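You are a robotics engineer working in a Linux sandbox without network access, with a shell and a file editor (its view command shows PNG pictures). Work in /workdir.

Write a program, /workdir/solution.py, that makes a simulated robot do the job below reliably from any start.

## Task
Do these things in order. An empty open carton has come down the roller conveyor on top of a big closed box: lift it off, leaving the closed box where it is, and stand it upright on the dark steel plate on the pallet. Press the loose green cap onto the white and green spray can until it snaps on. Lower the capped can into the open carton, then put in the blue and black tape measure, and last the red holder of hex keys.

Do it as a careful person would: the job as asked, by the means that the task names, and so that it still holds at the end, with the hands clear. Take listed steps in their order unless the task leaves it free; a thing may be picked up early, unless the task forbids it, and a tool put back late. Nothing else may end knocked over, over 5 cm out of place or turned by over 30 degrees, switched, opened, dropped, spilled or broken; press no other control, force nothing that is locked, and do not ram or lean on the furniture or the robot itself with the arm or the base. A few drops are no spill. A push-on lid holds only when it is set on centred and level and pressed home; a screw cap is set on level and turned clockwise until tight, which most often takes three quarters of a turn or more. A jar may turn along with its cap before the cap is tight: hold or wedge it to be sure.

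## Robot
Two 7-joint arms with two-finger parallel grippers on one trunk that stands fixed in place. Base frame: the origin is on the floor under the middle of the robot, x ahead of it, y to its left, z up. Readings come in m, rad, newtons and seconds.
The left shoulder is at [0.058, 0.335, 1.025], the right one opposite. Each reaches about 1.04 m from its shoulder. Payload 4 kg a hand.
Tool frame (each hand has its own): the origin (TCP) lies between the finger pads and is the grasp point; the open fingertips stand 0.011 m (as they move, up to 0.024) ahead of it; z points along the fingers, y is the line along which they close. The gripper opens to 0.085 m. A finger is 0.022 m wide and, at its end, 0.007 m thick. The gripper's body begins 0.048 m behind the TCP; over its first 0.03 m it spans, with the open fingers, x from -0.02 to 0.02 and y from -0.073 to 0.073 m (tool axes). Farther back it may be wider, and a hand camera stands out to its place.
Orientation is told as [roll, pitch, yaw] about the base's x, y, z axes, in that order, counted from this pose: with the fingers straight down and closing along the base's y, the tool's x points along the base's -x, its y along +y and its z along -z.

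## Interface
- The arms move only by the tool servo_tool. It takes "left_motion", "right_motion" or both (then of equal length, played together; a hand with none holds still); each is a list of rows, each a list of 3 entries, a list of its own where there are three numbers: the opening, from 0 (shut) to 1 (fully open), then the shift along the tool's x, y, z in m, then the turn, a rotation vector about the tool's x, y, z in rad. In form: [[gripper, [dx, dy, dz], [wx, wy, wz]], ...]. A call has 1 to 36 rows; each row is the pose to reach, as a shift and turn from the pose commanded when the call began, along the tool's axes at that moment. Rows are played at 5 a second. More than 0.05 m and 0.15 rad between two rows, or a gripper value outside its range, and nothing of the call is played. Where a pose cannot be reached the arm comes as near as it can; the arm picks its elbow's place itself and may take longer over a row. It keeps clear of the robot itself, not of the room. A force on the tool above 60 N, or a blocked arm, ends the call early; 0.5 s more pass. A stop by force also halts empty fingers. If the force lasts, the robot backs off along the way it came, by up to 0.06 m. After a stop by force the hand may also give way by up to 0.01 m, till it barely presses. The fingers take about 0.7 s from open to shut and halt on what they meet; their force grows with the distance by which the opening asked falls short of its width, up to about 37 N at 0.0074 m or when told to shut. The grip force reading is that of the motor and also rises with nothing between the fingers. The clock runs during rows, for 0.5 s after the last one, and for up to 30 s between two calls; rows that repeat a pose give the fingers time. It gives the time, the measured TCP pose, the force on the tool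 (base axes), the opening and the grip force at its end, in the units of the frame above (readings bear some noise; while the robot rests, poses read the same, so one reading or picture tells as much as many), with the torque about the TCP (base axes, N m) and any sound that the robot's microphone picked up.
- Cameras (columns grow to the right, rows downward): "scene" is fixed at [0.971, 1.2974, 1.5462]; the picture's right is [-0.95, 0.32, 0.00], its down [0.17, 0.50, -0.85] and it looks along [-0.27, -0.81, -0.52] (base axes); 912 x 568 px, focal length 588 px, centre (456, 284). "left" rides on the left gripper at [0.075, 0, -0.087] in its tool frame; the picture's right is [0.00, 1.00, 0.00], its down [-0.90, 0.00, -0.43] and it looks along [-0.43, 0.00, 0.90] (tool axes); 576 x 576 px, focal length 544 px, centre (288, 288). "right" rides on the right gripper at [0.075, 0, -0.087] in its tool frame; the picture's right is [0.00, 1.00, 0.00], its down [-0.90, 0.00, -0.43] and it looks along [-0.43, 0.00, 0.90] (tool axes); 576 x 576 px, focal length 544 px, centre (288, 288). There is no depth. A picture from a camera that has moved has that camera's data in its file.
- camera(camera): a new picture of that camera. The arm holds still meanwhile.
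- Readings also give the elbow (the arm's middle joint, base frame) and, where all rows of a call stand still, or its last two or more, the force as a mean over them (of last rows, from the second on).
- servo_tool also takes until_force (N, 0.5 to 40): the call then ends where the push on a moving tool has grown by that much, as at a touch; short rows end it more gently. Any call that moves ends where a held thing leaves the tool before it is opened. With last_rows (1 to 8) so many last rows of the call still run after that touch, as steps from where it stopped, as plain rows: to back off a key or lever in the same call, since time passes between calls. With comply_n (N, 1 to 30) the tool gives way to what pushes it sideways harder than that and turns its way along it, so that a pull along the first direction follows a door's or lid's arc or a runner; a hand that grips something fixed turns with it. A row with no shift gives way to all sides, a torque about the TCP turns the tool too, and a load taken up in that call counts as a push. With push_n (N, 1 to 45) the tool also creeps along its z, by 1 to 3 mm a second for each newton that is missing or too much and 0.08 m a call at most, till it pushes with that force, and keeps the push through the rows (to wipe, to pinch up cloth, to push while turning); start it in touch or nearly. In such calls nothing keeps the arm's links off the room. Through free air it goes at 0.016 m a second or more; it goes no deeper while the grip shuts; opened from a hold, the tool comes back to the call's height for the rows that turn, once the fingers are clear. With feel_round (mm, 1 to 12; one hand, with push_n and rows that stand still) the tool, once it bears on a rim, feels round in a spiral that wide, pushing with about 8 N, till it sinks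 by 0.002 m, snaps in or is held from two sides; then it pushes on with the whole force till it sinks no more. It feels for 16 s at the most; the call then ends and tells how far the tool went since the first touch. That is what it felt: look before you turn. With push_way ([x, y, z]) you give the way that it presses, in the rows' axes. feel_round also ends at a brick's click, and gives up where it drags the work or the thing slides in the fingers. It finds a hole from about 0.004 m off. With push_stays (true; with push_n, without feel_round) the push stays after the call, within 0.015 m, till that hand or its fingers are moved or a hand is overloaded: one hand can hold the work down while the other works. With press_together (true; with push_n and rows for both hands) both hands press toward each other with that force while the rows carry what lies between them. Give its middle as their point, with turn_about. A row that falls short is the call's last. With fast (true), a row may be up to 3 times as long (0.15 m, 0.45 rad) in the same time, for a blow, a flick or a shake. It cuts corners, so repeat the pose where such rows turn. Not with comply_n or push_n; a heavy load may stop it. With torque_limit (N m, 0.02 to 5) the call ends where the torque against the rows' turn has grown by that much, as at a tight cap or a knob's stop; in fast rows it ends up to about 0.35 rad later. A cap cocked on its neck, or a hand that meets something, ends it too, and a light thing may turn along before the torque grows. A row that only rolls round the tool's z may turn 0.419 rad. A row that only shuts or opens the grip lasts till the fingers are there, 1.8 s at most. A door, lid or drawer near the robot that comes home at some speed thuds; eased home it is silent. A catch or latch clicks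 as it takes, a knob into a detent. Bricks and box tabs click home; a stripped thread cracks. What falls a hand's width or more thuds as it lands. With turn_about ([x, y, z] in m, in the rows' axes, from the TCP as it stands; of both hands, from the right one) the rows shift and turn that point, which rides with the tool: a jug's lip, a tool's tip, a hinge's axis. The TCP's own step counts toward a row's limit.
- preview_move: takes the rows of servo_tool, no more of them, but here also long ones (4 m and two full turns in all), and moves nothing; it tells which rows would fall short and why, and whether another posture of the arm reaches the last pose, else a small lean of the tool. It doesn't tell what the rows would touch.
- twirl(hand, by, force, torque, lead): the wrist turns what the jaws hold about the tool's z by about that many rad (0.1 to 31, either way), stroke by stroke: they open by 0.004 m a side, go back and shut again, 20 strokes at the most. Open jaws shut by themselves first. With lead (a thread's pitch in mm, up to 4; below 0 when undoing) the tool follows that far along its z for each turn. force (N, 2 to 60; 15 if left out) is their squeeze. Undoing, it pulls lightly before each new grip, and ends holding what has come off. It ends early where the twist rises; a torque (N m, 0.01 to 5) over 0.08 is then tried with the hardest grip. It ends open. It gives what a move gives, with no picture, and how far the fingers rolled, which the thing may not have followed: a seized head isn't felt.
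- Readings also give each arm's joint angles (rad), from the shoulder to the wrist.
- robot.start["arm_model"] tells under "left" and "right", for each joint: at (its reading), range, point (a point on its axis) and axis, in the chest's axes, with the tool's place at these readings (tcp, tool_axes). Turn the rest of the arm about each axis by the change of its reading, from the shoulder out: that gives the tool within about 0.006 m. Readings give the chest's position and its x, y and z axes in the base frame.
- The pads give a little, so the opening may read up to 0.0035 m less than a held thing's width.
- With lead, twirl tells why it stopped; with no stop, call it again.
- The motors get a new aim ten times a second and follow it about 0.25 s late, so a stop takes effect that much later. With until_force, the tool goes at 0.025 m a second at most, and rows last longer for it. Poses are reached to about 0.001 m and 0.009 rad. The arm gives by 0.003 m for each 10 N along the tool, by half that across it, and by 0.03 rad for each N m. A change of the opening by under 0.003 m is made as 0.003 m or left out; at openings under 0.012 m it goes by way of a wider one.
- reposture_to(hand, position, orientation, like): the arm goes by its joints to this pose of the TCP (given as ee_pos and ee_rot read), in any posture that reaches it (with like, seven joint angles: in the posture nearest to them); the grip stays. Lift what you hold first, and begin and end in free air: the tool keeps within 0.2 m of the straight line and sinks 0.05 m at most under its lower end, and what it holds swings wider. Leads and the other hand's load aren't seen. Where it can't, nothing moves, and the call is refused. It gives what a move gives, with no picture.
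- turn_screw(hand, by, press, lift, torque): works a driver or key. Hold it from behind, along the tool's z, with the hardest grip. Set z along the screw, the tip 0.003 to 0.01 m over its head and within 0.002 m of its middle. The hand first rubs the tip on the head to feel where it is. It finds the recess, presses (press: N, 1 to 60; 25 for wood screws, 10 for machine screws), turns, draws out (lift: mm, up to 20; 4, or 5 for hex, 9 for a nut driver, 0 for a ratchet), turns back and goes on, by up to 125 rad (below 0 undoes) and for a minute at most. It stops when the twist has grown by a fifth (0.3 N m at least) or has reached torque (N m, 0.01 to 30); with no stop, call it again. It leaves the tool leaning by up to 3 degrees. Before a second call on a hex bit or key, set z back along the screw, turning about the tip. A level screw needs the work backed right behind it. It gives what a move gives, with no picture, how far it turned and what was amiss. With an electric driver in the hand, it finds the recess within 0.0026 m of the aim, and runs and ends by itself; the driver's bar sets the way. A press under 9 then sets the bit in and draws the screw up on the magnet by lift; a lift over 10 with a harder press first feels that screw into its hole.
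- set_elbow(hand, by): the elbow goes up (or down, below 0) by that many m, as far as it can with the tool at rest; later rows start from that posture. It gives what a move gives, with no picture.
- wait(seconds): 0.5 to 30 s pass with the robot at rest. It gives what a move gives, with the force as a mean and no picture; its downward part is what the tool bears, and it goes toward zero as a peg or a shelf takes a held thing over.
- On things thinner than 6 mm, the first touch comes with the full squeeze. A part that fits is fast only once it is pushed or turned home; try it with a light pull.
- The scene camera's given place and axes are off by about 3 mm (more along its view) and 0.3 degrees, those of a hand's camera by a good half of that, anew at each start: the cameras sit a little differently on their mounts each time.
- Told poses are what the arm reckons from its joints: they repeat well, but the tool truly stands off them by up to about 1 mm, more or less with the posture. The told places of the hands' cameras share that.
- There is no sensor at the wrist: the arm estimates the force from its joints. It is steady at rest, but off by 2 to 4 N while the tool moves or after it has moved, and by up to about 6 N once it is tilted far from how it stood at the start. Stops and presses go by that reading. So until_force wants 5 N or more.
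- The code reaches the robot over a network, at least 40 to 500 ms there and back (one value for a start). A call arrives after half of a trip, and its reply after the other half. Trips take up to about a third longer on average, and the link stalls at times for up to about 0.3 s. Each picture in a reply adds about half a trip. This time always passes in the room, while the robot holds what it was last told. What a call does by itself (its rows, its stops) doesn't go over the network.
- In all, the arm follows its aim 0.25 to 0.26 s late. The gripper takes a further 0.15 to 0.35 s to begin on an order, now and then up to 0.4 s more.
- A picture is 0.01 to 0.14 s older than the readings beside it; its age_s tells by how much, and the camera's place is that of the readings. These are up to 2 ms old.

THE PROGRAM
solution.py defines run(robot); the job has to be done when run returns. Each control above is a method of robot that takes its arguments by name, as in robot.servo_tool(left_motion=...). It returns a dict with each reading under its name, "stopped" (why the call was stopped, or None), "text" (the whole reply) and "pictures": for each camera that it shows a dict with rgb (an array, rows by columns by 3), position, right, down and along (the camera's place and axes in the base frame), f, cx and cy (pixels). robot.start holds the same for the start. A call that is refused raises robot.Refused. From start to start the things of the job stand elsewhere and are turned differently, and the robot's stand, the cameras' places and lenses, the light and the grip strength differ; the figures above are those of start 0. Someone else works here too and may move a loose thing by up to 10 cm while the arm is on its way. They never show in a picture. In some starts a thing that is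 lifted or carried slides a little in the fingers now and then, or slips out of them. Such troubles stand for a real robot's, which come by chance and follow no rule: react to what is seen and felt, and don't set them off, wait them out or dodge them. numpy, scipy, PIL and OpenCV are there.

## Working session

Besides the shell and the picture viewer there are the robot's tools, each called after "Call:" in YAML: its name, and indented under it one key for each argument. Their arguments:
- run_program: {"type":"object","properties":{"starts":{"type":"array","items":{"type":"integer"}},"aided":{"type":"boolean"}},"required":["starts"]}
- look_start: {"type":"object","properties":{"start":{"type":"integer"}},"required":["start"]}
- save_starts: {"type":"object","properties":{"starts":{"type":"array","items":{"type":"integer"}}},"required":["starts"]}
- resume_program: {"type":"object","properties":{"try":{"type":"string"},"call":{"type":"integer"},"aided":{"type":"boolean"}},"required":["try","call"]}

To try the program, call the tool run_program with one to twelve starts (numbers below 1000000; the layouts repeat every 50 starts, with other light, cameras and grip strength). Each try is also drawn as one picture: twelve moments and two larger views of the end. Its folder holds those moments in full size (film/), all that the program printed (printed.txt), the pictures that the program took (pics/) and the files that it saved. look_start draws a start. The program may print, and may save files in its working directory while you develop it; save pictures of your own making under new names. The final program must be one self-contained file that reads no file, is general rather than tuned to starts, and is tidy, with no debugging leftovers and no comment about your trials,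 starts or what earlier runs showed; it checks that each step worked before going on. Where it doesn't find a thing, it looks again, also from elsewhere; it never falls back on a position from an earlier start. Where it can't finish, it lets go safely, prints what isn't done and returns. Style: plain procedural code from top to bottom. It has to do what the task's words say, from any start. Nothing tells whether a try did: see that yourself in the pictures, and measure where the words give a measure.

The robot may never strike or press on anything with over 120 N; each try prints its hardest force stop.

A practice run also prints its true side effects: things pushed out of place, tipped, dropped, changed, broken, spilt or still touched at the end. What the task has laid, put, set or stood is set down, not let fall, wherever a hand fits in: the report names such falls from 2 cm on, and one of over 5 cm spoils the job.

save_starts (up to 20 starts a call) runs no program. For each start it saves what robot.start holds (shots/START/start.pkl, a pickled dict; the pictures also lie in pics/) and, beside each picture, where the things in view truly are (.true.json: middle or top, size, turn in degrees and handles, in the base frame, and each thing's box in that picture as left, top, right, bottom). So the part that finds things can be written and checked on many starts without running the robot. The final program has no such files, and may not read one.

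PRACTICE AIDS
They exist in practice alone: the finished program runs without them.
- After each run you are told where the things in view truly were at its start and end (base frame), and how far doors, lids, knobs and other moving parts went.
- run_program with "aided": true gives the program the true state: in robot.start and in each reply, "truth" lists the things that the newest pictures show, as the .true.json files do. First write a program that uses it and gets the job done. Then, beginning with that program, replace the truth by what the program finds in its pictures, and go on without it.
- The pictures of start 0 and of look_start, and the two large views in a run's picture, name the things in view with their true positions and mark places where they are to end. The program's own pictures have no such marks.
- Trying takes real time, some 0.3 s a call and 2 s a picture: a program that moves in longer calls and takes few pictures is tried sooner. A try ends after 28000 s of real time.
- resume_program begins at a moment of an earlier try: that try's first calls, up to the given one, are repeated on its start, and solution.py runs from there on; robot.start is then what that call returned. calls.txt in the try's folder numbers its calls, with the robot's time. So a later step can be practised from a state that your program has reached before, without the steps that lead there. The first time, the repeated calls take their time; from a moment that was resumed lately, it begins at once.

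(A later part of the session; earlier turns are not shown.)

```bash
cd /workdir; cat > ml.sh <<'E'
#!/bin/sh
# lines before the first N mishaps
echo "== $1"; sed -e 's/  */ /g' -e 's/\[ /[/g' -e 's/ \]/]/g' -e 's/(the readings.*//' -e 's/; the commanded.*//' -e 's/stopped in row/row/' runs/$1/log.txt | grep -v PIC | grep -m ${3:-1} -B ${2:-4} MISHAP | cut -c1-150
E
chmod +x ml.sh; ./ml.sh 014_start16 4; ./ml.sh 014_start34 6; ./ml.sh 014_start40 8 2; ./ml.sh 014_start32 3 2; ./ml.sh 014_start4 3; ./ml.sh 014_start28 3; for s in 44 49; do grep "detect tape" runs/014_start$s/log.txt | head -7| cut -c1-110; done
```

```text
== 014_start16
 118.4 #58 servo r 1 [0.628 -0.04 0.9] w0.0659 F [1. -0. -0.] q [0.3 0.8 -0.4 1.1 0.3 1.1 -0.1] 
 124.9 #59 servo r 30 [0.629 -0.039 0.882] w0.0659 F [-2. -0. 16.] q [0.3 0.8 -0.4 1.2 0.3 1. -0.1] snap 
 126.7 #60 servo r 1 [0.629 -0.039 0.882] w0.0847 F [0. 1. 1.] q [0.3 0.8 -0.4 1.2 0.3 1. -0.1] 
 128.1 #61 servo r 4 [0.628 -0.039 0.966] w0.0847 F [0. 1. -0.] q [0.3 0.8 -0.4 1. 0.3 1.2 -0.1] 
 128.1 MISHAP the right arm did not get through: it fell short
== 014_start34
 112.6 #55 servo r 5 [0.863 -0.139 0.935] w0.0633 F [1. -1. -2.] q [0.1 1. -0.4 0.7 0.4 0.9 -0.1] 
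 114.7 #56 servo r 8 [0.864 -0.142 0.897] w0.0651 F [0. 0. -1.] q [0.1 1.1 -0.4 0.7 0.4 0.8 -0.1] 
 115.7 #57 servo r 1 [0.864 -0.142 0.897] w0.0651 F [0. 0. -1.] q [0.1 1.1 -0.4 0.7 0.4 0.8 -0.1] 
 122.2 #58 servo r 30 [0.865 -0.14 0.888] w0.0651 F [-5. -1. 18.] q [0.1 1.1 -0.4 0.8 0.4 0.8 -0.1] snap 
 124.4 #59 servo r 1 [0.865 -0.14 0.888] w0.0852 F [1. -0. -1.] q [0.1 1.1 -0.4 0.8 0.4 0.8 -0.1] 
 125.6 #60 servo r 3 [0.864 -0.14 0.952] w0.0852 F [1. -1. -2.] q [0.1 1. -0.4 0.6 0.4 1. -0.1] 
 125.6 MISHAP the right arm did not get through: it fell short
== 014_start40
 122.0 #52 servo r 6 [0.64 0.217 0.98] w0.0641 F [1. 1. 1.] q [0.6 0.8 -0.4 1.2 0.6 0.4 -0.4] 
 123.9 #53 servo r 6 [0.714 0.045 0.976] w0.0641 F [-1. 1. 2.] q [0.4 0.7 -0.2 1.4 0.5 0.3 -0.4] 
 123.9 refit cap 0.64 [0.718 0.044 0.932 0.] err [1.1 -1.1 -8.3] yaw -0 tilt 0
 123.9 refit can 0.43 [0.838 0.114 0.727 0.] err [3.1 1. -1.5] yaw 0 tilt 0
 127.5 #55 servo r 6 [0.835 0.113 0.951] w0.0641 F [-1. 1. 3.] q [0.4 1.1 -0.4 0.7 0.5 0.6 -0.2] 
 130.3 #56 servo r 8 [0.835 0.115 0.913] w0.0661 F [0. 1. 2.] q [0.4 1.1 -0.4 0.7 0.5 0.6 -0.3] 
 132.2 #57 servo r 1 [0.834 0.116 0.913] w0.0661 F [1. 1. 2.] q [0.4 1.1 -0.4 0.7 0.5 0.6 -0.3] 
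 139.0 #58 servo r 30 [0.835 0.115 0.896] w0.0661 F [-4. -1. 13.] q [0.4 1.1 -0.3 0.8 0.5 0.5 -0.3] 
 139.0 MISHAP the cap did not snap on
 140.2 #59 servo r 3 [0.835 0.115 0.958] w0.0661 F [0. 1. 1.] q [0.4 1.1 -0.4 0.7 0.5 0.7 -0.2] 
 140.2 MISHAP the right arm did not get through: it fell short
== 014_start32
 196.3 #86 servo r 16 [0.918 0.091 0.77] w0.0660 F [-2. -4. 0.] q [0.3 1.5 -0.3 0.7 0.4 0. -0.1] 
 197.7 #87 servo r 1 [0.918 0.092 0.77] w0.0320 F [-2. -4. 1.] q [0.3 1.5 -0.3 0.7 0.4 0. -0.1] 
 199.1 #88 servo r 3 [0.914 0.09 0.8] w0.0320 F [-2. -3. -6.] q [0.3 1.4 -0.3 0.7 0.4 0.1 -0.1] 
 199.1 MISHAP the right arm did not get through: it fell short
 201.6 #89 servo r 6 [0.908 0.088 0.899] w0.0320 F [-1. -1. -4.] q [0.3 1.3 -0.4 0.6 0.4 0.4 -0.] row 6 (right hand): the arm was blocked
 201.6 MISHAP the right arm did not get through: row 6 (right hand): the arm was blocked
== 014_start4
 229.0 refit keys 0.47 [0.882 -0.203 0.726 0.271] err [-1.6 1.6 -1.6] yaw -0 tilt 0
 231.8 #102 servo r 4 [0.847 -0.213 0.821] w0.0704 F [1. -1. 1.] q [-0.1 1.1 -0.4 1. 0.5 0.6 -0.1] 
 231.8 refit keys -0.00 [0.882 -0.203 0.726 0.271] err [-55.6 -78.4 -1.6] yaw -3 tilt 0
 231.8 MISHAP the keys is no longer where it was
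== 014_start28
 243.1 refit keys 0.47 [0.867 0.023 0.726 0.64] err [1.3 -1.5 -1.6] yaw -0 tilt 0
 245.5 #102 servo r 4 [0.831 -0.004 0.815] w0.0703 F [1. 1. -2.] q [0.1 1.2 -0.6 0.9 0.6 0.5 -0.] 
 245.5 refit keys -0.00 [0.867 0.023 0.726 0.64] err [49.3 -39.5 -1.6] yaw 2 tilt 0
 245.5 MISHAP the keys is no longer where it was
  24.7    detect tape 0.31 [ 0.472 -0.183  0.729  0.86 ] err [-320.9  286.9    0.9] yaw -80 tilt 1
  43.7    detect tape 0.27 [ 0.461 -0.218  0.729  1.174] err [-331.7  252.5    0.9] yaw -62 tilt 1
  77.3    detect tape 0.30 [ 0.429 -0.246  0.73   0.782] err [-363.6  224.2    2.2] yaw -84 tilt 1
  97.3    detect tape 0.21 [ 0.446 -0.242  0.73   0.531] err [-347.2  228.2    2.2] yaw 81 tilt 1
 128.8    detect tape 0.29 [ 0.473 -0.182  0.73   0.813] err [-320.3  288.4    1.9] yaw -82 tilt 1
 148.8    detect tape 0.27 [ 0.488 -0.179  0.73   0.985] err [-305.   291.1    1.9] yaw -73 tilt 1
 182.9    detect tape 0.29 [ 0.429 -0.247  0.729  0.773] err [-364.   222.9    1. ] yaw -85 tilt 1
  26.5    detect tape 0.26 [ 0.469 -0.19   0.737  1.034] err [-302.1  289.2    8.5] yaw -26 tilt 1
  26.5    detect tape 0.12 [ 0.77  -0.475  0.737  1.402] err [-0.5  4.4  8.5] yaw -5 tilt 1
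  47.5    detect tape 0.27 [ 0.459 -0.218  0.737  1.171] err [-312.1  260.7    8.5] yaw -18 tilt 1
  54.6    detect tape 0.09 [ 0.768 -0.501  0.737  0.762] err [ -2.8 -21.7   8.5] yaw -41 tilt 1
  66.7    detect tape 0.10 [ 0.768 -0.476  0.737  1.462] err [-3.2  2.9  8.5] yaw -1 tilt 1
  84.0    detect tape 0.26 [ 0.47  -0.19   0.736  1.042] err [-301.3  289.5    7.6] yaw -25 tilt 1
  84.0    detect tape 0.11 [ 0.77  -0.475  0.736  1.416] err [-1.4  4.5  7.6] yaw -4 tilt 1
```

```bash
cd /workdir && wc -l src/* && cat src/a_base.py
```

```text
  215 src/a_base.py
  197 src/b_see.py
  154 src/c_plan.py
  403 src/d_job.py
   48 src/z_dev.py
 1017 total
"""Moves an open carton from the conveyor to the steel plate, caps the spray can and packs the carton.

Things are found by fitting their outlines to the hand cameras' pictures. A thing's pose is (x, y, z of its foot, yaw);
a tool pose is (point, axes). The left hand lifts the carton and hands it to the right hand, which does the rest.
"""
import cv2
import numpy as np
from scipy.spatial.transform import Rotation

UP = np.array([0.0, 0.0, 1.0])
LEVEL = np.array([1.0, 1.0, 0.0])
FINGERS_DOWN = np.diag([1.0, -1.0, -1.0])
SHOULDER = {"left": np.array([0.058, 0.335, 1.025]), "right": np.array([0.058, -0.335, 1.025])}
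UPPER_ARM, FOREARM, WRIST_TO_TCP = 0.421, 0.314, 0.309
REACH = 0.724
CAMERA_AT = np.array([0.075, 0.0, -0.087])
CAMERA_PITCH = 0.444
FULL_OPENING = 0.085

CARTON = (0.304, 0.228, 0.18)
CAP_SEAT = 0.13
SIZES = {"cap": (0.065, 0.065, 0.046), "can": (0.066, 0.066, 0.162), "capped can": (0.066, 0.066, 0.176),
         "tape": (0.072, 0.032, 0.067), "keys": (0.105, 0.036, 0.028), "carton": CARTON}
GOOD_FIT = {"cap": 0.35, "can": 0.28, "capped can": 0.35, "tape": 0.32, "keys": 0.3, "carton": 0.33}
MAP_CELL, MAP_HALF = 0.005, 220

# Foot heights to be searched, and where to look, as (degrees, distance) from the shoulder.
PLATE_HEIGHTS = np.arange(0.62, 0.87, 0.04)
CARTON_HEIGHTS = np.arange(0.7, 1.0, 0.03)
SURVEY_LOOKS = [(25, 0.65), (-5, 0.65), (-35, 0.6), (-65, 0.55)]
NEAR_LOOKS = [(-40, 0.35), (0, 0.4), (-80, 0.4)]
FAR_LOOKS = [(20, 0.9), (-5, 0.9), (-30, 0.9)]
CARTON_LOOKS = [(15, 0.82), (62, 0.58), (40, 0.7), (75, 0.45), (75, 0.75), (0, 0.65)]

HANDOVER = np.array([0.42, 0.0, 0.0])
RIGHT_WALL_TILT = np.radians(20)
TILTS, FAR_TILTS, SKEWS = (0, 8, 15, 22, 30, 38, 45), (15, 30, 38, 45, 52, 60), (0, 20, 40)
CAP_GRIP = 0.062
ATTEMPTS = 4

state = {}
things = {}


class Mishap(Exception):
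    """A step went wrong and may be tried again."""


# ---------------------------------------------------------------- geometry

def wrap(angle):
    return (angle + np.pi) % (2 * np.pi) - np.pi


def flat(angle):
    """Level unit vector that points along the angle."""
    return np.stack([np.cos(angle), np.sin(angle), np.zeros_like(angle)], -1)


def yawed(angle):
    return Rotation.from_rotvec(np.multiply.outer(angle, UP)).as_matrix()


def apart(first, second):
    """Level distance between points or poses."""
    return np.linalg.norm(first[..., :2] - second[..., :2], axis=-1)


def tool_axes(heading, tilt, cant=0.0):
    """Tool axes with the camera's side toward heading and the fingers tilted that way from straight down."""
    angles = np.stack(np.broadcast_arrays(heading, -np.asarray(tilt), cant), -1)
    return Rotation.from_euler("ZYX", angles).as_matrix() @ FINGERS_DOWN


def tool_angles(axes):
    heading, pitch, cant = Rotation.from_matrix(axes @ FINGERS_DOWN).as_euler("ZYX").T
    return heading, -pitch, cant


def bearing(hand, point):
    offset = point - SHOULDER[hand]
    return np.arctan2(offset[..., 1], offset[..., 0])


def around(hand, degrees, radius, height):
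    """The point at that bearing and distance from the shoulder."""
    return SHOULDER[hand] * LEVEL + np.asarray(radius)[..., None] * flat(np.radians(degrees)) + height * UP


def within_reach(hand, point, axes):
    """The point, drawn level toward the shoulder as far as the arm's length asks."""
    wrist = point - WRIST_TO_TCP * axes[..., 2] - SHOULDER[hand]
    radius = np.hypot(wrist[..., 0], wrist[..., 1])
    allowed = np.sqrt(np.maximum(REACH ** 2 - wrist[..., 2] ** 2, 0.01))
    return point - wrist * LEVEL * np.maximum(1 - allowed / radius, 0)[..., None]


def arm_shape(hand, point, axes):
    """Azimuth, shoulder lean, elbow bend, wrist bend and wrist roll with the elbow up, and the shoulder-to-wrist span."""
    wrist = point - WRIST_TO_TCP * axes[..., 2]
    offset = wrist - SHOULDER[hand]
    full_span = np.linalg.norm(offset, axis=-1)
    span = np.clip(full_span, 0.15, UPPER_ARM + FOREARM - 1e-4)
    azimuth = bearing(hand, wrist)
    lean = np.arccos(offset[..., 2] / full_span) - np.arccos((UPPER_ARM ** 2 + span ** 2 - FOREARM ** 2) / (2 * UPPER_ARM * span))
    elbow_bend = np.arccos((span ** 2 - UPPER_ARM ** 2 - FOREARM ** 2) / (2 * UPPER_ARM * FOREARM))
    forearm = np.sin(lean + elbow_bend)[..., None] * flat(azimuth) + np.cos(lean + elbow_bend)[..., None] * UP
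    wrist_bend = np.arccos(np.clip(np.sum(forearm * axes[..., 2], -1), -1, 1))
    return azimuth, lean, elbow_bend, wrist_bend, wrap(tool_angles(axes)[0] - azimuth), full_span


def ease(hand, point, axes):
    """How comfortably the arm holds a tool pose: 1 at best, below 0 if it cannot."""
    _, lean, elbow_bend, wrist_bend, roll, span = arm_shape(hand, point, axes)
    margins = [(REACH - span) / 0.04, (2.45 - elbow_bend) / 0.2, (2.0 - wrist_bend) / 0.12, (2.3 - abs(roll)) / 0.7,
               0.3 + 2.5 * np.maximum(lean, 0)]
    return np.minimum(np.min(margins, 0), 1)


def overlook(hand, target, distance):
    """An easy tool pose whose camera looks down at the target from that distance."""
    dip, swing = np.radians(np.mgrid[50:116:3, -45:46:15]).reshape(2, -1)
    heading = bearing(hand, target) + swing
    axes = tool_axes(heading, np.pi / 2 - dip + CAMERA_PITCH)
    points = target - distance * (np.cos(dip)[:, None] * flat(heading) - np.sin(dip)[:, None] * UP) - axes @ CAMERA_AT
    best = np.argmax(ease(hand, points, axes) - 0.5 * abs(dip - 1.5) - 0.5 * abs(swing))
    return within_reach(hand, points[best], axes[best]), axes[best]


# ---------------------------------------------------------------- moving

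def tool_pose(hand):
    reading = state["reading"]
    turn = Rotation.from_euler("xyz", reading[hand + "_ee_rot"]).as_matrix()
    return np.array(reading[hand + "_ee_pos"]), turn @ np.diag([-1.0, 1.0, -1.0])


def send(hand, steps, **options):
    """Plays (shift, turn) steps at the hand's present opening and tells why the call stopped, if it did."""
    rows = [[state["opening"][hand] / FULL_OPENING, list(map(float, shift)), list(map(float, turn))] for shift, turn in steps]
    state["reading"] = state["robot"].servo_tool(**{hand + "_motion": rows}, **options)
    return state["reading"]["stopped"]


def grip(hand, opening):
    """Drives the fingers toward the opening and gives the width that they reach."""
    state["opening"][hand] = min(opening, FULL_OPENING)
    send(hand, [(np.zeros(3), np.zeros(3))])
    return state["reading"][hand + "_grip_width"]


def leg(hand, start, end, speed):
    """Poses from start to end, one a row; long ways swing round the shoulder and spare the wrist's stop."""
    ends = []
    for point, axes in (start, end):
        heading, tilt, cant = tool_angles(axes)
        azimuth = bearing(hand, point)
        ends.append(np.array([azimuth, apart(point, SHOULDER[hand]), point[2], wrap(heading - azimuth), tilt, cant]))
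    if abs(ends[0][3]) > 2.6:
        last_joint = state["reading"][hand + "_joint angles"][6] * (1 if hand == "right" else -1)
        ends[0][3] = last_joint + wrap(ends[0][3] - last_joint)
    share = np.linspace(0, 1, 200)[:, None]
    azimuth, radius, height, roll, tilt, cant = (ends[0] * (1 - share) + ends[1] * share).T
    points = SHOULDER[hand] * LEVEL + radius[:, None] * flat(azimuth) + height[:, None] * UP
    if abs(ends[1][0] - ends[0][0]) < 0.6:
        points = start[0] * (1 - share) + end[0] * share
    axes = tool_axes(azimuth + roll, tilt, cant)
    points = within_reach(hand, points, axes)
    turns = Rotation.from_matrix(axes[:-1].transpose(0, 2, 1) @ axes[1:]).magnitude()
    effort = np.maximum(np.linalg.norm(np.diff(points, axis=0), axis=1) / 0.044, turns / 0.132) / speed
    effort = np.concatenate([[0], np.cumsum(effort)])
    count = max(1, int(np.ceil(effort[-1])))
    picks = np.searchsorted(effort, effort[-1] * np.arange(1, count) / count)
    return [(points[i], axes[i]) for i in [*picks, -1]]


def is_at(hand, pose):
    point, axes = tool_pose(hand)
    return np.linalg.norm(point - pose[0]) < 0.01 and Rotation.from_matrix(pose[1].T @ axes).magnitude() < 0.06


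def move(hand, *waypoints, speed=1.0):
    """Takes the tool through the waypoints, all in free air."""
    poses = [tool_pose(hand)]
    for waypoint in waypoints:
        poses += leg(hand, poses[-1], waypoint, speed)
    for first in range(0, len(poses) - 1, 36):
        origin, frame = poses[first]
        part = poses[first + 1:first + 37]
        stopped = send(hand, [((point - origin) @ frame, Rotation.from_matrix(frame.T @ axes).as_rotvec()) for point, axes in part])
        if stopped or not is_at(hand, part[-1]):
            raise Mishap(f"the {hand} arm did not get through: {stopped or 'it fell short'}")


def swing(hand, pose):
    """Goes to a pose high in free air and takes up the elbow-up posture there."""
    azimuth, lean, elbow_bend, wrist_bend, roll, _ = map(float, arm_shape(hand, *pose))
    side = 1 if hand == "right" else -1
    turn = Rotation.from_matrix(pose[1] @ np.diag([-1.0, 1.0, -1.0])).as_euler("xyz")
    try:
        state["reading"] = state["robot"].reposture_to(hand=hand, position=pose[0].tolist(), orientation=turn.tolist(),
                                                       like=[side * azimuth, lean, 0, elbow_bend, 0, wrist_bend, side * roll])
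    except state["robot"].Refused:
        move(hand, pose)


def slide(hand, shift, step=0.005, **options):
    """Shifts the tool straight, by that step a row, and tells why it stopped early, if it did."""
    count = int(np.ceil(np.linalg.norm(shift) / step))
    stride = shift @ tool_pose(hand)[1] / count
    for first in range(0, count, 36):
        stopped = send(hand, [(stride * row, np.zeros(3)) for row in range(1, min(36, count - first) + 1)], **options)
        if stopped:
            return stopped
    return None
```

```bash
cd /workdir && cat src/b_see.py
```

```text
# ---------------------------------------------------------------- seeing

def ring(radius, height):
    return radius * flat(np.linspace(0, 2 * np.pi, 24, endpoint=False)) + height * UP


def rectangle(length, width, height):
    return np.array([[length, width, 0], [-length, width, 0], [-length, -width, 0], [length, -width, 0]]) / 2 + height * UP


def tape_flank(offset):
    """One side of the tape measure: a flat foot under a round back."""
    arch = [[0.0355 * np.cos(angle), offset, 0.035 + 0.036 * np.sin(angle)] for angle in np.linspace(0, np.pi, 9)]
    return np.array(arch + [[-0.033, offset, 0.0], [0.033, offset, 0.0]])


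# Each look has outlines (points whose silhouette should lie on edges) and the colour shares inside the first one.
CAP_BODY = np.vstack([ring(0.0325, 0.0), ring(0.0325, 0.043), ring(0.029, 0.046)])
CAN_BODY = np.vstack([ring(0.033, 0.0), ring(0.033, 0.124), ring(0.0085, 0.161)])
LOOKS = {
    "cap": ([CAP_BODY], {"green": 0.8}),
    "can": ([CAN_BODY, ring(0.0325, 0.126), ring(0.013, 0.15)], {"pale": 0.45}),
    "capped can": ([CAP_BODY + CAP_SEAT * UP], {"green": 0.8}),
    "tape": ([np.vstack([tape_flank(-0.015), tape_flank(0.015)])], {"blue": 0.05, "drab": 0.4}),
    "keys": ([np.vstack([rectangle(0.1, 0.038, 0.0), rectangle(0.105, 0.035, 0.026)])], {"red": 0.25}),
    "carton": ([rectangle(0.3, 0.222, CARTON[2]), rectangle(0.312, 0.233, CARTON[2])], {"brown": 0.95}),
}
SAMPLES = 64
SUPPORT = np.exp(2j * np.pi * (np.arange(24) + 0.37) / 24)


def study(picture, fingers_from=None):
    """Adds the colour maps and the part not hidden by the fingers to a picture."""
    rgb = cv2.GaussianBlur(picture["rgb"].astype(np.float32), (0, 0), 0.8) + 6
    red, green, blue = np.log(rgb).transpose(2, 0, 1)
    light, warmth = (red + green + blue) / 3, red - blue
    vividness = np.maximum(np.maximum(red, green), blue) - np.minimum(np.minimum(red, green), blue)
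    rows, columns = np.indices(light.shape)
    clear = (rows > 3) & (columns > 3) & (rows < rows.max() - 3) & (columns < columns.max() - 3)
    if fingers_from is not None:
        clear &= (rows - picture["cy"] < 0.08 * picture["f"]) | (abs(columns - picture["cx"]) < fingers_from * picture["f"])
    colours = {"green": (green - red > 0.15) & (green - blue > 0.08),
               "red": (red - green > 0.3) & (abs(green - blue) < 0.3),
               "blue": (warmth < -0.45) & (blue - green > 0.22),
               "brown": (warmth > 0.18) & (green - blue > 0.08) & (abs(red - green - 0.15) < 0.2),
               "drab": (abs(warmth - 0.08) < 0.17) & (light < np.log(150)),
               "pale": (vividness < 0.25) & (light > np.log(105))}
    tones = np.dstack([light, 2 * warmth, 2 * (green - light)])
    return dict(picture, clear=clear.astype(np.float32), colours=colours, tones=tones, layers={})


def beyond_load(view):
    """The view without the part that a thing between the fingers hides."""
    clear = view["clear"].copy()
    clear[int(view["cy"] - 0.11 * view["f"]):, int(view["cx"] - 0.33 * view["f"]):int(view["cx"] + 0.33 * view["f"])] = 0
    return dict(view, clear=clear, layers={})


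def slopes(tones, blur):
    """Steps in the tones as complex numbers, without the broad shading that glare makes."""
    smooth = cv2.GaussianBlur(tones, (0, 0), blur) - cv2.GaussianBlur(tones, (0, 0), 4 * blur)
    return (cv2.Sobel(smooth, -1, 1, 0) + 1j * cv2.Sobel(smooth, -1, 0, 1)) * blur / 3


def layers(view, colours, blur):
    """Stack of the clear part, the edges (as doubled angles, weighted by how they stand out) and the named colours."""
    key = (blur, *colours)
    if key not in view["layers"]:
        slope = slopes(view["tones"], blur)
        energy = (abs(slope) ** 2).sum(-1)
        edges = (slope ** 2).sum(-1) / (energy + cv2.GaussianBlur(energy, (0, 0), 3 * blur) + 0.06 ** 2)
        shares = [cv2.GaussianBlur(view["colours"][colour].astype(np.float32), (0, 0), blur) for colour in colours]
        stack = np.dstack([np.ones_like(energy), edges.real, edges.imag] + shares) * view["clear"][..., None]
        view["layers"] = {key: stack.astype(np.float32)}
    return view["layers"][key]


def project(view, points):
    """Pixels as complex numbers: column + i row."""
    offset = points - view["position"]
    depth = np.maximum(offset @ view["along"], 0.02)
    return view["cx"] + 1j * view["cy"] + view["f"] * (offset @ view["right"] + 1j * (offset @ view["down"])) / depth


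def lookup(stack, pixels):
    columns, rows = (np.clip(part - 0.5, -2, 2000).astype(np.float32) for part in (pixels.real, pixels.imag))
    return cv2.remap(stack, columns, rows, cv2.INTER_LINEAR)


def silhouette(view, points, poses):
    """Evenly spread pixels round the outline of the points at each pose (x, y, z, yaw), and its directions there."""
    pixels = project(view, points @ yawed(poses[:, 3]).transpose(0, 2, 1) + poses[:, None, :3])
    corners = np.take_along_axis(pixels, (pixels[..., None] * SUPPORT.conj()).real.argmax(1), 1)
    sides = np.roll(corners, -1, 1) - corners + 1e-6
    shares = (abs(sides) / abs(sides).sum(1, keepdims=True)).ravel()
    ends, marks = np.cumsum(shares), (np.arange(len(poses) * SAMPLES) + 0.5) / SAMPLES
    index = np.searchsorted(ends, marks)
    side = sides.ravel()[index]
    samples = corners.ravel()[index] + side * (1 - (ends[index] - marks) / shares[index])
    return samples.reshape(-1, SAMPLES), (side / abs(side)).reshape(-1, SAMPLES)


def agreement(views, name, poses, blur, least):
    """How well the look fits the views at each pose, from 0 to about 0.7.

    blur is the tolerance in metres; the fit counts for less where under the least share of the outline is in sight.
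    """
    outlines, colours = LOOKS[name]
    inward = np.sqrt((np.arange(SAMPLES) * 0.618) % 1) * 0.95
    fit = seen = inside = 0
    for view in views:
        distance = np.linalg.norm(poses[:, :3].mean(0) + outlines[0].mean(0) - view["position"])
        stack = layers(view, colours, float(np.clip(np.round(blur * view["f"] / distance), 1, 8)))
        for outline in outlines:
            samples, direction = silhouette(view, outline, poses)
            values = lookup(stack, samples)
            fit = fit - ((values[..., 1] + 1j * values[..., 2]) * direction.conj() ** 2).real.mean(1) / len(outlines)
            seen = seen + values[..., 0].mean(1) / len(outlines)
            if outline is outlines[0]:
                middle = samples.mean(1, keepdims=True)
                inside = inside + lookup(stack, middle + inward * (samples - middle)).mean(1)
    shares = inside[:, 3:] / (inside[:, :1] + 1e-6) / list(colours.values())
    return fit / np.maximum(seen, least) * np.minimum(shares, 1).min(1) ** 2


def polish(views, name, poses, spread, blur, least=0.8, rounds=12):
    """Climbs from each pose to the best fit near it; spread is the first step for x, y, z and yaw."""
    dice = np.random.default_rng(0)
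    for step in range(rounds):
        shifts = dice.normal(size=(len(poses), 40, 4)) * np.array(spread) * 0.78 ** step
        shifts[:, 0] = 0
        sight = poses[:, :3] + LOOKS[name][0][0].mean(0) - views[0]["position"]
        shifts[..., :2] += shifts[..., 2:3] * (sight[:, :2] / sight[:, 2:])[:, None]
        trials = poses[:, None] + shifts
        scores = agreement(views, name, trials.reshape(-1, 4), blur, least).reshape(len(poses), -1)
        poses = trials[np.arange(len(poses)), scores.argmax(1)]
    return poses, scores.max(1)


def candidates(view, name, heights, allowed):
    """Poses at which the view shows the look's colours."""
    outlines, colours = LOOKS[name]
    length, width, _ = SIZES[name]
    middle = outlines[0].mean(0)
    rows, columns = np.mgrid[2:view["clear"].shape[0]:5, 2:view["clear"].shape[1]:5].reshape(2, -1)
    rays = view["along"] + (np.outer(columns - view["cx"], view["right"]) + np.outer(rows - view["cy"], view["down"])) / view["f"]
    points = []
    for height in heights:
        depth = (height + middle[2] - view["position"][2]) / np.minimum(rays[:, 2], -0.1)
        feet = view["position"] + depth[:, None] * rays - middle
        usable = (depth > 0.05) & (view["clear"][rows, columns] > 0) & allowed(feet)
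        if usable.any():
            window = int(0.7 * np.sqrt(length * width) * view["f"] / np.median(depth[usable])) + 1
            shares = [cv2.blur(view["colours"][colour].astype(np.float32), (window, window))[rows, columns] / share
                      for colour, share in colours.items()]
            points.append(feet[usable & (np.min(shares, 0) > 0.7)])
    points = np.vstack(points + [np.zeros((0, 3))])
    points = points[np.unique(np.round(points / max(0.005, length / 16)), axis=0, return_index=True)[1]]
    yaws = np.arange(0, np.pi, np.pi / 14) if length > width else [0.0]
    return np.array([[*point, yaw] for point in points for yaw in yaws]).reshape(-1, 4)


def detect(view, name, heights, allowed):
    """The best pose of a thing whose foot is at one of the heights and at an allowed point, and its fit."""
    poses = candidates(view, name, heights, allowed)
    if len(poses) == 0:
        return None, 0.0
    length, width, _ = SIZES[name]
    coarse = max(0.0035, length / 25)
    scores = np.concatenate([agreement([view], name, part, coarse, 0.8) for part in np.array_split(poses, len(poses) // 2000 + 1)])
    spread = np.array([coarse, coarse, np.ptp(heights) / len(heights) / 2, 0.1 * (length > width)])
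    poses = poses[np.argsort(-scores)]
    distinct = np.unique(np.round(poses / [3 * coarse, 3 * coarse, 0.03, 0.4]), axis=0, return_index=True)[1]
    poses, scores = polish([view], name, poses[np.sort(distinct)[:20]], spread, coarse / 2, rounds=6)
    poses, scores = polish([view], name, poses[np.argsort(-scores)[:5]], spread / 3, 0.001)
    return poses[scores.argmax()], scores.max()


def bare_steel(views, spot):
    """Map round a spot on the plate: how far each cell lies inside the smooth surface that reaches to that spot."""
    rows, columns = np.mgrid[-MAP_HALF:MAP_HALF, -MAP_HALF:MAP_HALF] * MAP_CELL
    seen = rough = False
    for view in views:
        unscratched = study({"rgb": cv2.medianBlur(view["rgb"], 9)})["tones"]
        steps = cv2.dilate(np.linalg.norm(slopes(unscratched, 1.5), axis=-1).astype(np.float32), np.ones((5, 5)))
        values = lookup(np.dstack([view["clear"], steps]), project(view, spot + np.dstack([columns, rows, 0 * rows])))
        clear = cv2.erode(values[..., 0], np.ones((5, 5))) > 0.99
        seen, rough = seen | clear, rough | (clear & (values[..., 1] > 0.07))
    _, specks, facts, _ = cv2.connectedComponentsWithStats(rough.astype(np.uint8))
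    rough &= facts[specks, cv2.CC_STAT_AREA] * MAP_CELL ** 2 > 0.035 ** 2
    room = cv2.distanceTransform((seen & ~rough).astype(np.uint8), cv2.DIST_L2, 5) * MAP_CELL
    _, regions = cv2.connectedComponents((room > 0.025).astype(np.uint8))
    sizes = np.bincount(regions.ravel())
    nearby = np.unique(regions[(np.hypot(rows, columns) < 0.3) & (regions > 0)])
    return room * (regions == nearby[sizes[nearby].argmax()])
```

```bash
cd /workdir && cat src/c_plan.py
```

```text
# ---------------------------------------------------------------- planning

def hand_balls(opening):
    """Balls (x, y, z, radius) in the tool frame that cover the fingers, the gripper, its camera and the wrist."""
    half = opening / 2
    fingers = [[x, side * y, z, radius] for side in (1, -1) for x, y, z, radius in (
        (0.005, half + 0.004, 0.012, 0.007), (-0.005, half + 0.004, 0.012, 0.007), (0, half + 0.006, -0.008, 0.012),
        (0, half + 0.014, -0.032, 0.016), (0, 0.04 + 0.3 * half, -0.067, 0.021))]
    body = [[0, 0, -0.07, 0.028], [0.078, 0, -0.098, 0.033]] + [[0, 0, z, 0.048] for z in (-0.12, -0.17, -0.22, -0.28)]
    return np.array(fingers + body)


def clearance(centres, radii, ignore):
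    """Least gap between each set of balls and the known things, other than those to be ignored."""
    least = np.full(len(centres), 0.2)
    for name, pose in things.items():
        if name not in ignore:
            length, width, height = SIZES[name]
            corner = width / 2 if length == width else 0.0
            local = (centres - pose[:3]) @ yawed(pose[3])
            beyond = abs(local[..., :2]) - [length / 2 - corner, width / 2 - corner]
            gap = np.linalg.norm(np.maximum(beyond, 0), axis=-1) + np.minimum(beyond.max(-1), 0) - corner
            if name == "carton":
                gap = np.maximum(-gap - 0.006, gap - 0.024)
            least = np.minimum(least, (np.hypot(np.maximum(gap, 0), np.maximum(local[..., 2] - height, 0)) - radii).min(1))
    return least


def hold_height(name, tilt):
    """Height of the grasp point over the thing's foot."""
    length, width, height = SIZES[name]
    return max(height - 0.022 + (0.018 * tilt if length == width else 0), 0.029)


def approach_opening(name):
    return min(SIZES[name][1] + 0.034, FULL_OPENING)


def way_in(name, poses, tilt, loaded):
    """The tool's axes and its points at a thing's poses, just before them and up in free air."""
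    axes = tool_axes(poses[..., 3], tilt)
    goal = poses[..., :3] + hold_height(name, tilt) * UP
    free_height = state["plate"] + CARTON[2] + 0.035 + (hold_height(name, tilt) if loaded else 0.035)
    if loaded:
        ready = goal + np.where(in_carton(poses), free_height - goal[..., 2], 0.045)[..., None] * UP
    else:
        ready = goal - 0.075 * axes[..., 2]
    above = within_reach("right", ready + np.maximum(free_height - ready[..., 2:], 0) * UP, axes)
    return axes, goal, ready, above


def merit(name, poses, tilt, loaded, ignore=()):
    """How safely the right hand gets to a thing at each pose, with or without that thing: 1 at best, below 0 not at all."""
    axes, goal, ready, above = way_in(name, poses, tilt, loaded)
    length, width, _ = SIZES[name]
    balls = hand_balls(width + 0.014 if loaded else approach_opening(name))
    offsets, radii = balls[:, :3] @ axes.transpose(0, 2, 1), balls[:, 3]
    if loaded:
        along = np.linspace(-1, 1, 5)[:, None] * max(length / 2 - 0.3 * width, 0) * (length > width)
        offsets = np.concatenate([offsets, along * flat(poses[:, 3])[:, None] + (width / 2 - hold_height(name, tilt)) * UP], 1)
        radii = np.append(radii, [width / 2] * 5)
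    path = [start + share * (end - start) for start, end in ((goal, ready), (ready, above)) for share in (0, 0.33, 0.67)]
    gap = np.min([clearance(point[:, None] + offsets, radii, (name, *ignore)) for point in path], 0)
    comfort = np.minimum(ease("right", goal, axes), ease("right", ready, axes) + 0.2)
    return np.minimum(comfort, (gap - 0.002) / 0.013) - 0.03 * abs(wrap(poses[:, 3] - bearing("right", goal)))


def ways_to_hold(name, pose, skew=0.0):
    """The thing's pose with each yaw that the jaws may take, skewed either way from square to its sides."""
    length, width, _ = SIZES[name]
    turns = np.arange(0, 2 * np.pi, np.pi / 12) if length == width else np.array([skew, -skew, np.pi + skew, np.pi - skew])
    return pose + np.outer(turns, [0, 0, 0, 1])


def in_carton(poses):
    if "carton" not in things:
        return np.zeros(poses.shape[:-1], bool)
    local = (poses[..., :3] - things["carton"][:3]) @ yawed(things["carton"][3])
    return (abs(local[..., :2]) < np.array(CARTON[:2]) / 2).all(-1)


def carton_places(name):
    """Poses on the carton's floor, and a liking for those that leave the most room for what is still to come."""
    carton = things["carton"]
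    along, across, turn = np.mgrid[-0.105:0.106:0.0075, -0.0675:0.068:0.0075, 0:2 * np.pi:np.pi / 4].reshape(3, -1)
    points = carton[:3] + np.stack([along, across, 0 * along + 0.004], -1) @ yawed(carton[3]).T
    poses = np.column_stack([points, carton[3] + turn])
    if name == "capped can":
        return poses, 30 * (abs(along) + abs(across))
    if name == "tape":
        can_end = np.sign((things["capped can"][:3] - carton[:3]) @ flat(carton[3]))
        return poses, 30 * (can_end * along - 0.02 * abs(np.cos(turn)))
    return poses, 0 * along


def best_place(name, places, tilt, ignore=()):
    """The best of the places for a thing held at that tilt, and its merit."""
    poses, liking = places
    merits = merit(name, poses, tilt, True, ignore)
    best = np.argmax(np.where(merits >= merits.max() - 0.45 * abs(merits.max()), merits + liking, -np.inf))
    return poses[best], merits[best]


def best_hold(name, places, tilts, skews=(0,), ignore=()):
    """Jaw turn and tool tilt that suit both the thing and a place for it, and the lesser of the two merits."""
    options = [(-1, 0, 0, -1)]
    for tilt in np.radians(tilts):
        for skew in np.radians(skews):
            holds = ways_to_hold(name, things[name], skew)
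            merits = np.minimum(merit(name, holds, tilt, False), merit(name, holds, tilt, True) + 0.3)
            if merits.max() > 0:
                worth = min(merits.max(), best_place(name, places, tilt, ignore)[1])
                options.append((worth * (1 - 0.7 * tilt) * (1 - skew), holds[merits.argmax(), 3] - things[name][3], tilt, worth))
    return max(options)[1:]


def near_places(name):
    """Poses on bare steel within easy reach, and a liking for those close to where the thing is."""
    degrees, radius, turn = np.mgrid[-80:45:3.0, 0.5:0.71:0.025, -0.6:0.61:0.3].reshape(3, -1)
    poses = np.column_stack([around("right", degrees, radius, state["plate"]), np.radians(degrees) + turn])
    usable = (steel_margin(poses[:, :3]) > 0.05) & ~in_carton(poses)
    return poses[usable], (-2 * apart(poses, things[name]) - 4 * abs(radius - 0.6) - 0.3 * abs(turn))[usable]


def steel_margin(points):
    """How far each point lies inside the bare part of the plate."""
    centre, margins = state["steel"]
    cells = np.clip(np.round((points - centre)[..., :2] / MAP_CELL).astype(int) + MAP_HALF, 0, 2 * MAP_HALF - 1)
    return margins[cells[..., 1], cells[..., 0]]


def carton_stand(offset, tilt):
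    """Tool heading and carton middle for standing the carton on bare steel within easy reach.

    offset leads from the carton's foot to the tool when the tool's heading is 0.
    """
    degrees, radius, heading = np.mgrid[-85:40:2.0, 0.44:0.8:0.02, -np.pi:np.pi:np.pi / 18].reshape(3, -1)
    middles = around("right", degrees, radius, state["plate"])
    roomy = steel_margin(middles) > CARTON[1] / 2 + 0.02
    middles, radius, heading = middles[roomy], radius[roomy], heading[roomy]
    if len(middles) == 0:
        raise Mishap("no free place for the carton on the plate")
    edge = np.array([[x, y, 0] for x in np.linspace(-1, 1, 7) for y in np.linspace(-1, 1, 5)]) * (np.array(CARTON) / 2 + 0.022)
    footprint = middles[:, None] + edge @ yawed(heading).transpose(0, 2, 1)
    point, axes = middles + yawed(heading) @ offset, tool_axes(heading, tilt)
    margins = [ease("right", point, axes), ease("right", point + 0.2 * UP, axes) + 0.3,
               (steel_margin(footprint).min(1) - 0.025) / 0.03, (clearance(footprint, 0.0, ["carton"]) - 0.035) / 0.055]
    worth = np.minimum(np.min(margins, 0), 1)
    best = np.argmax(worth - 4 * abs(radius - 0.54) * (worth > 0))
    if worth[best] <= 0:
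        raise Mishap("no free place for the carton on the plate")
    return heading[best], middles[best]
```

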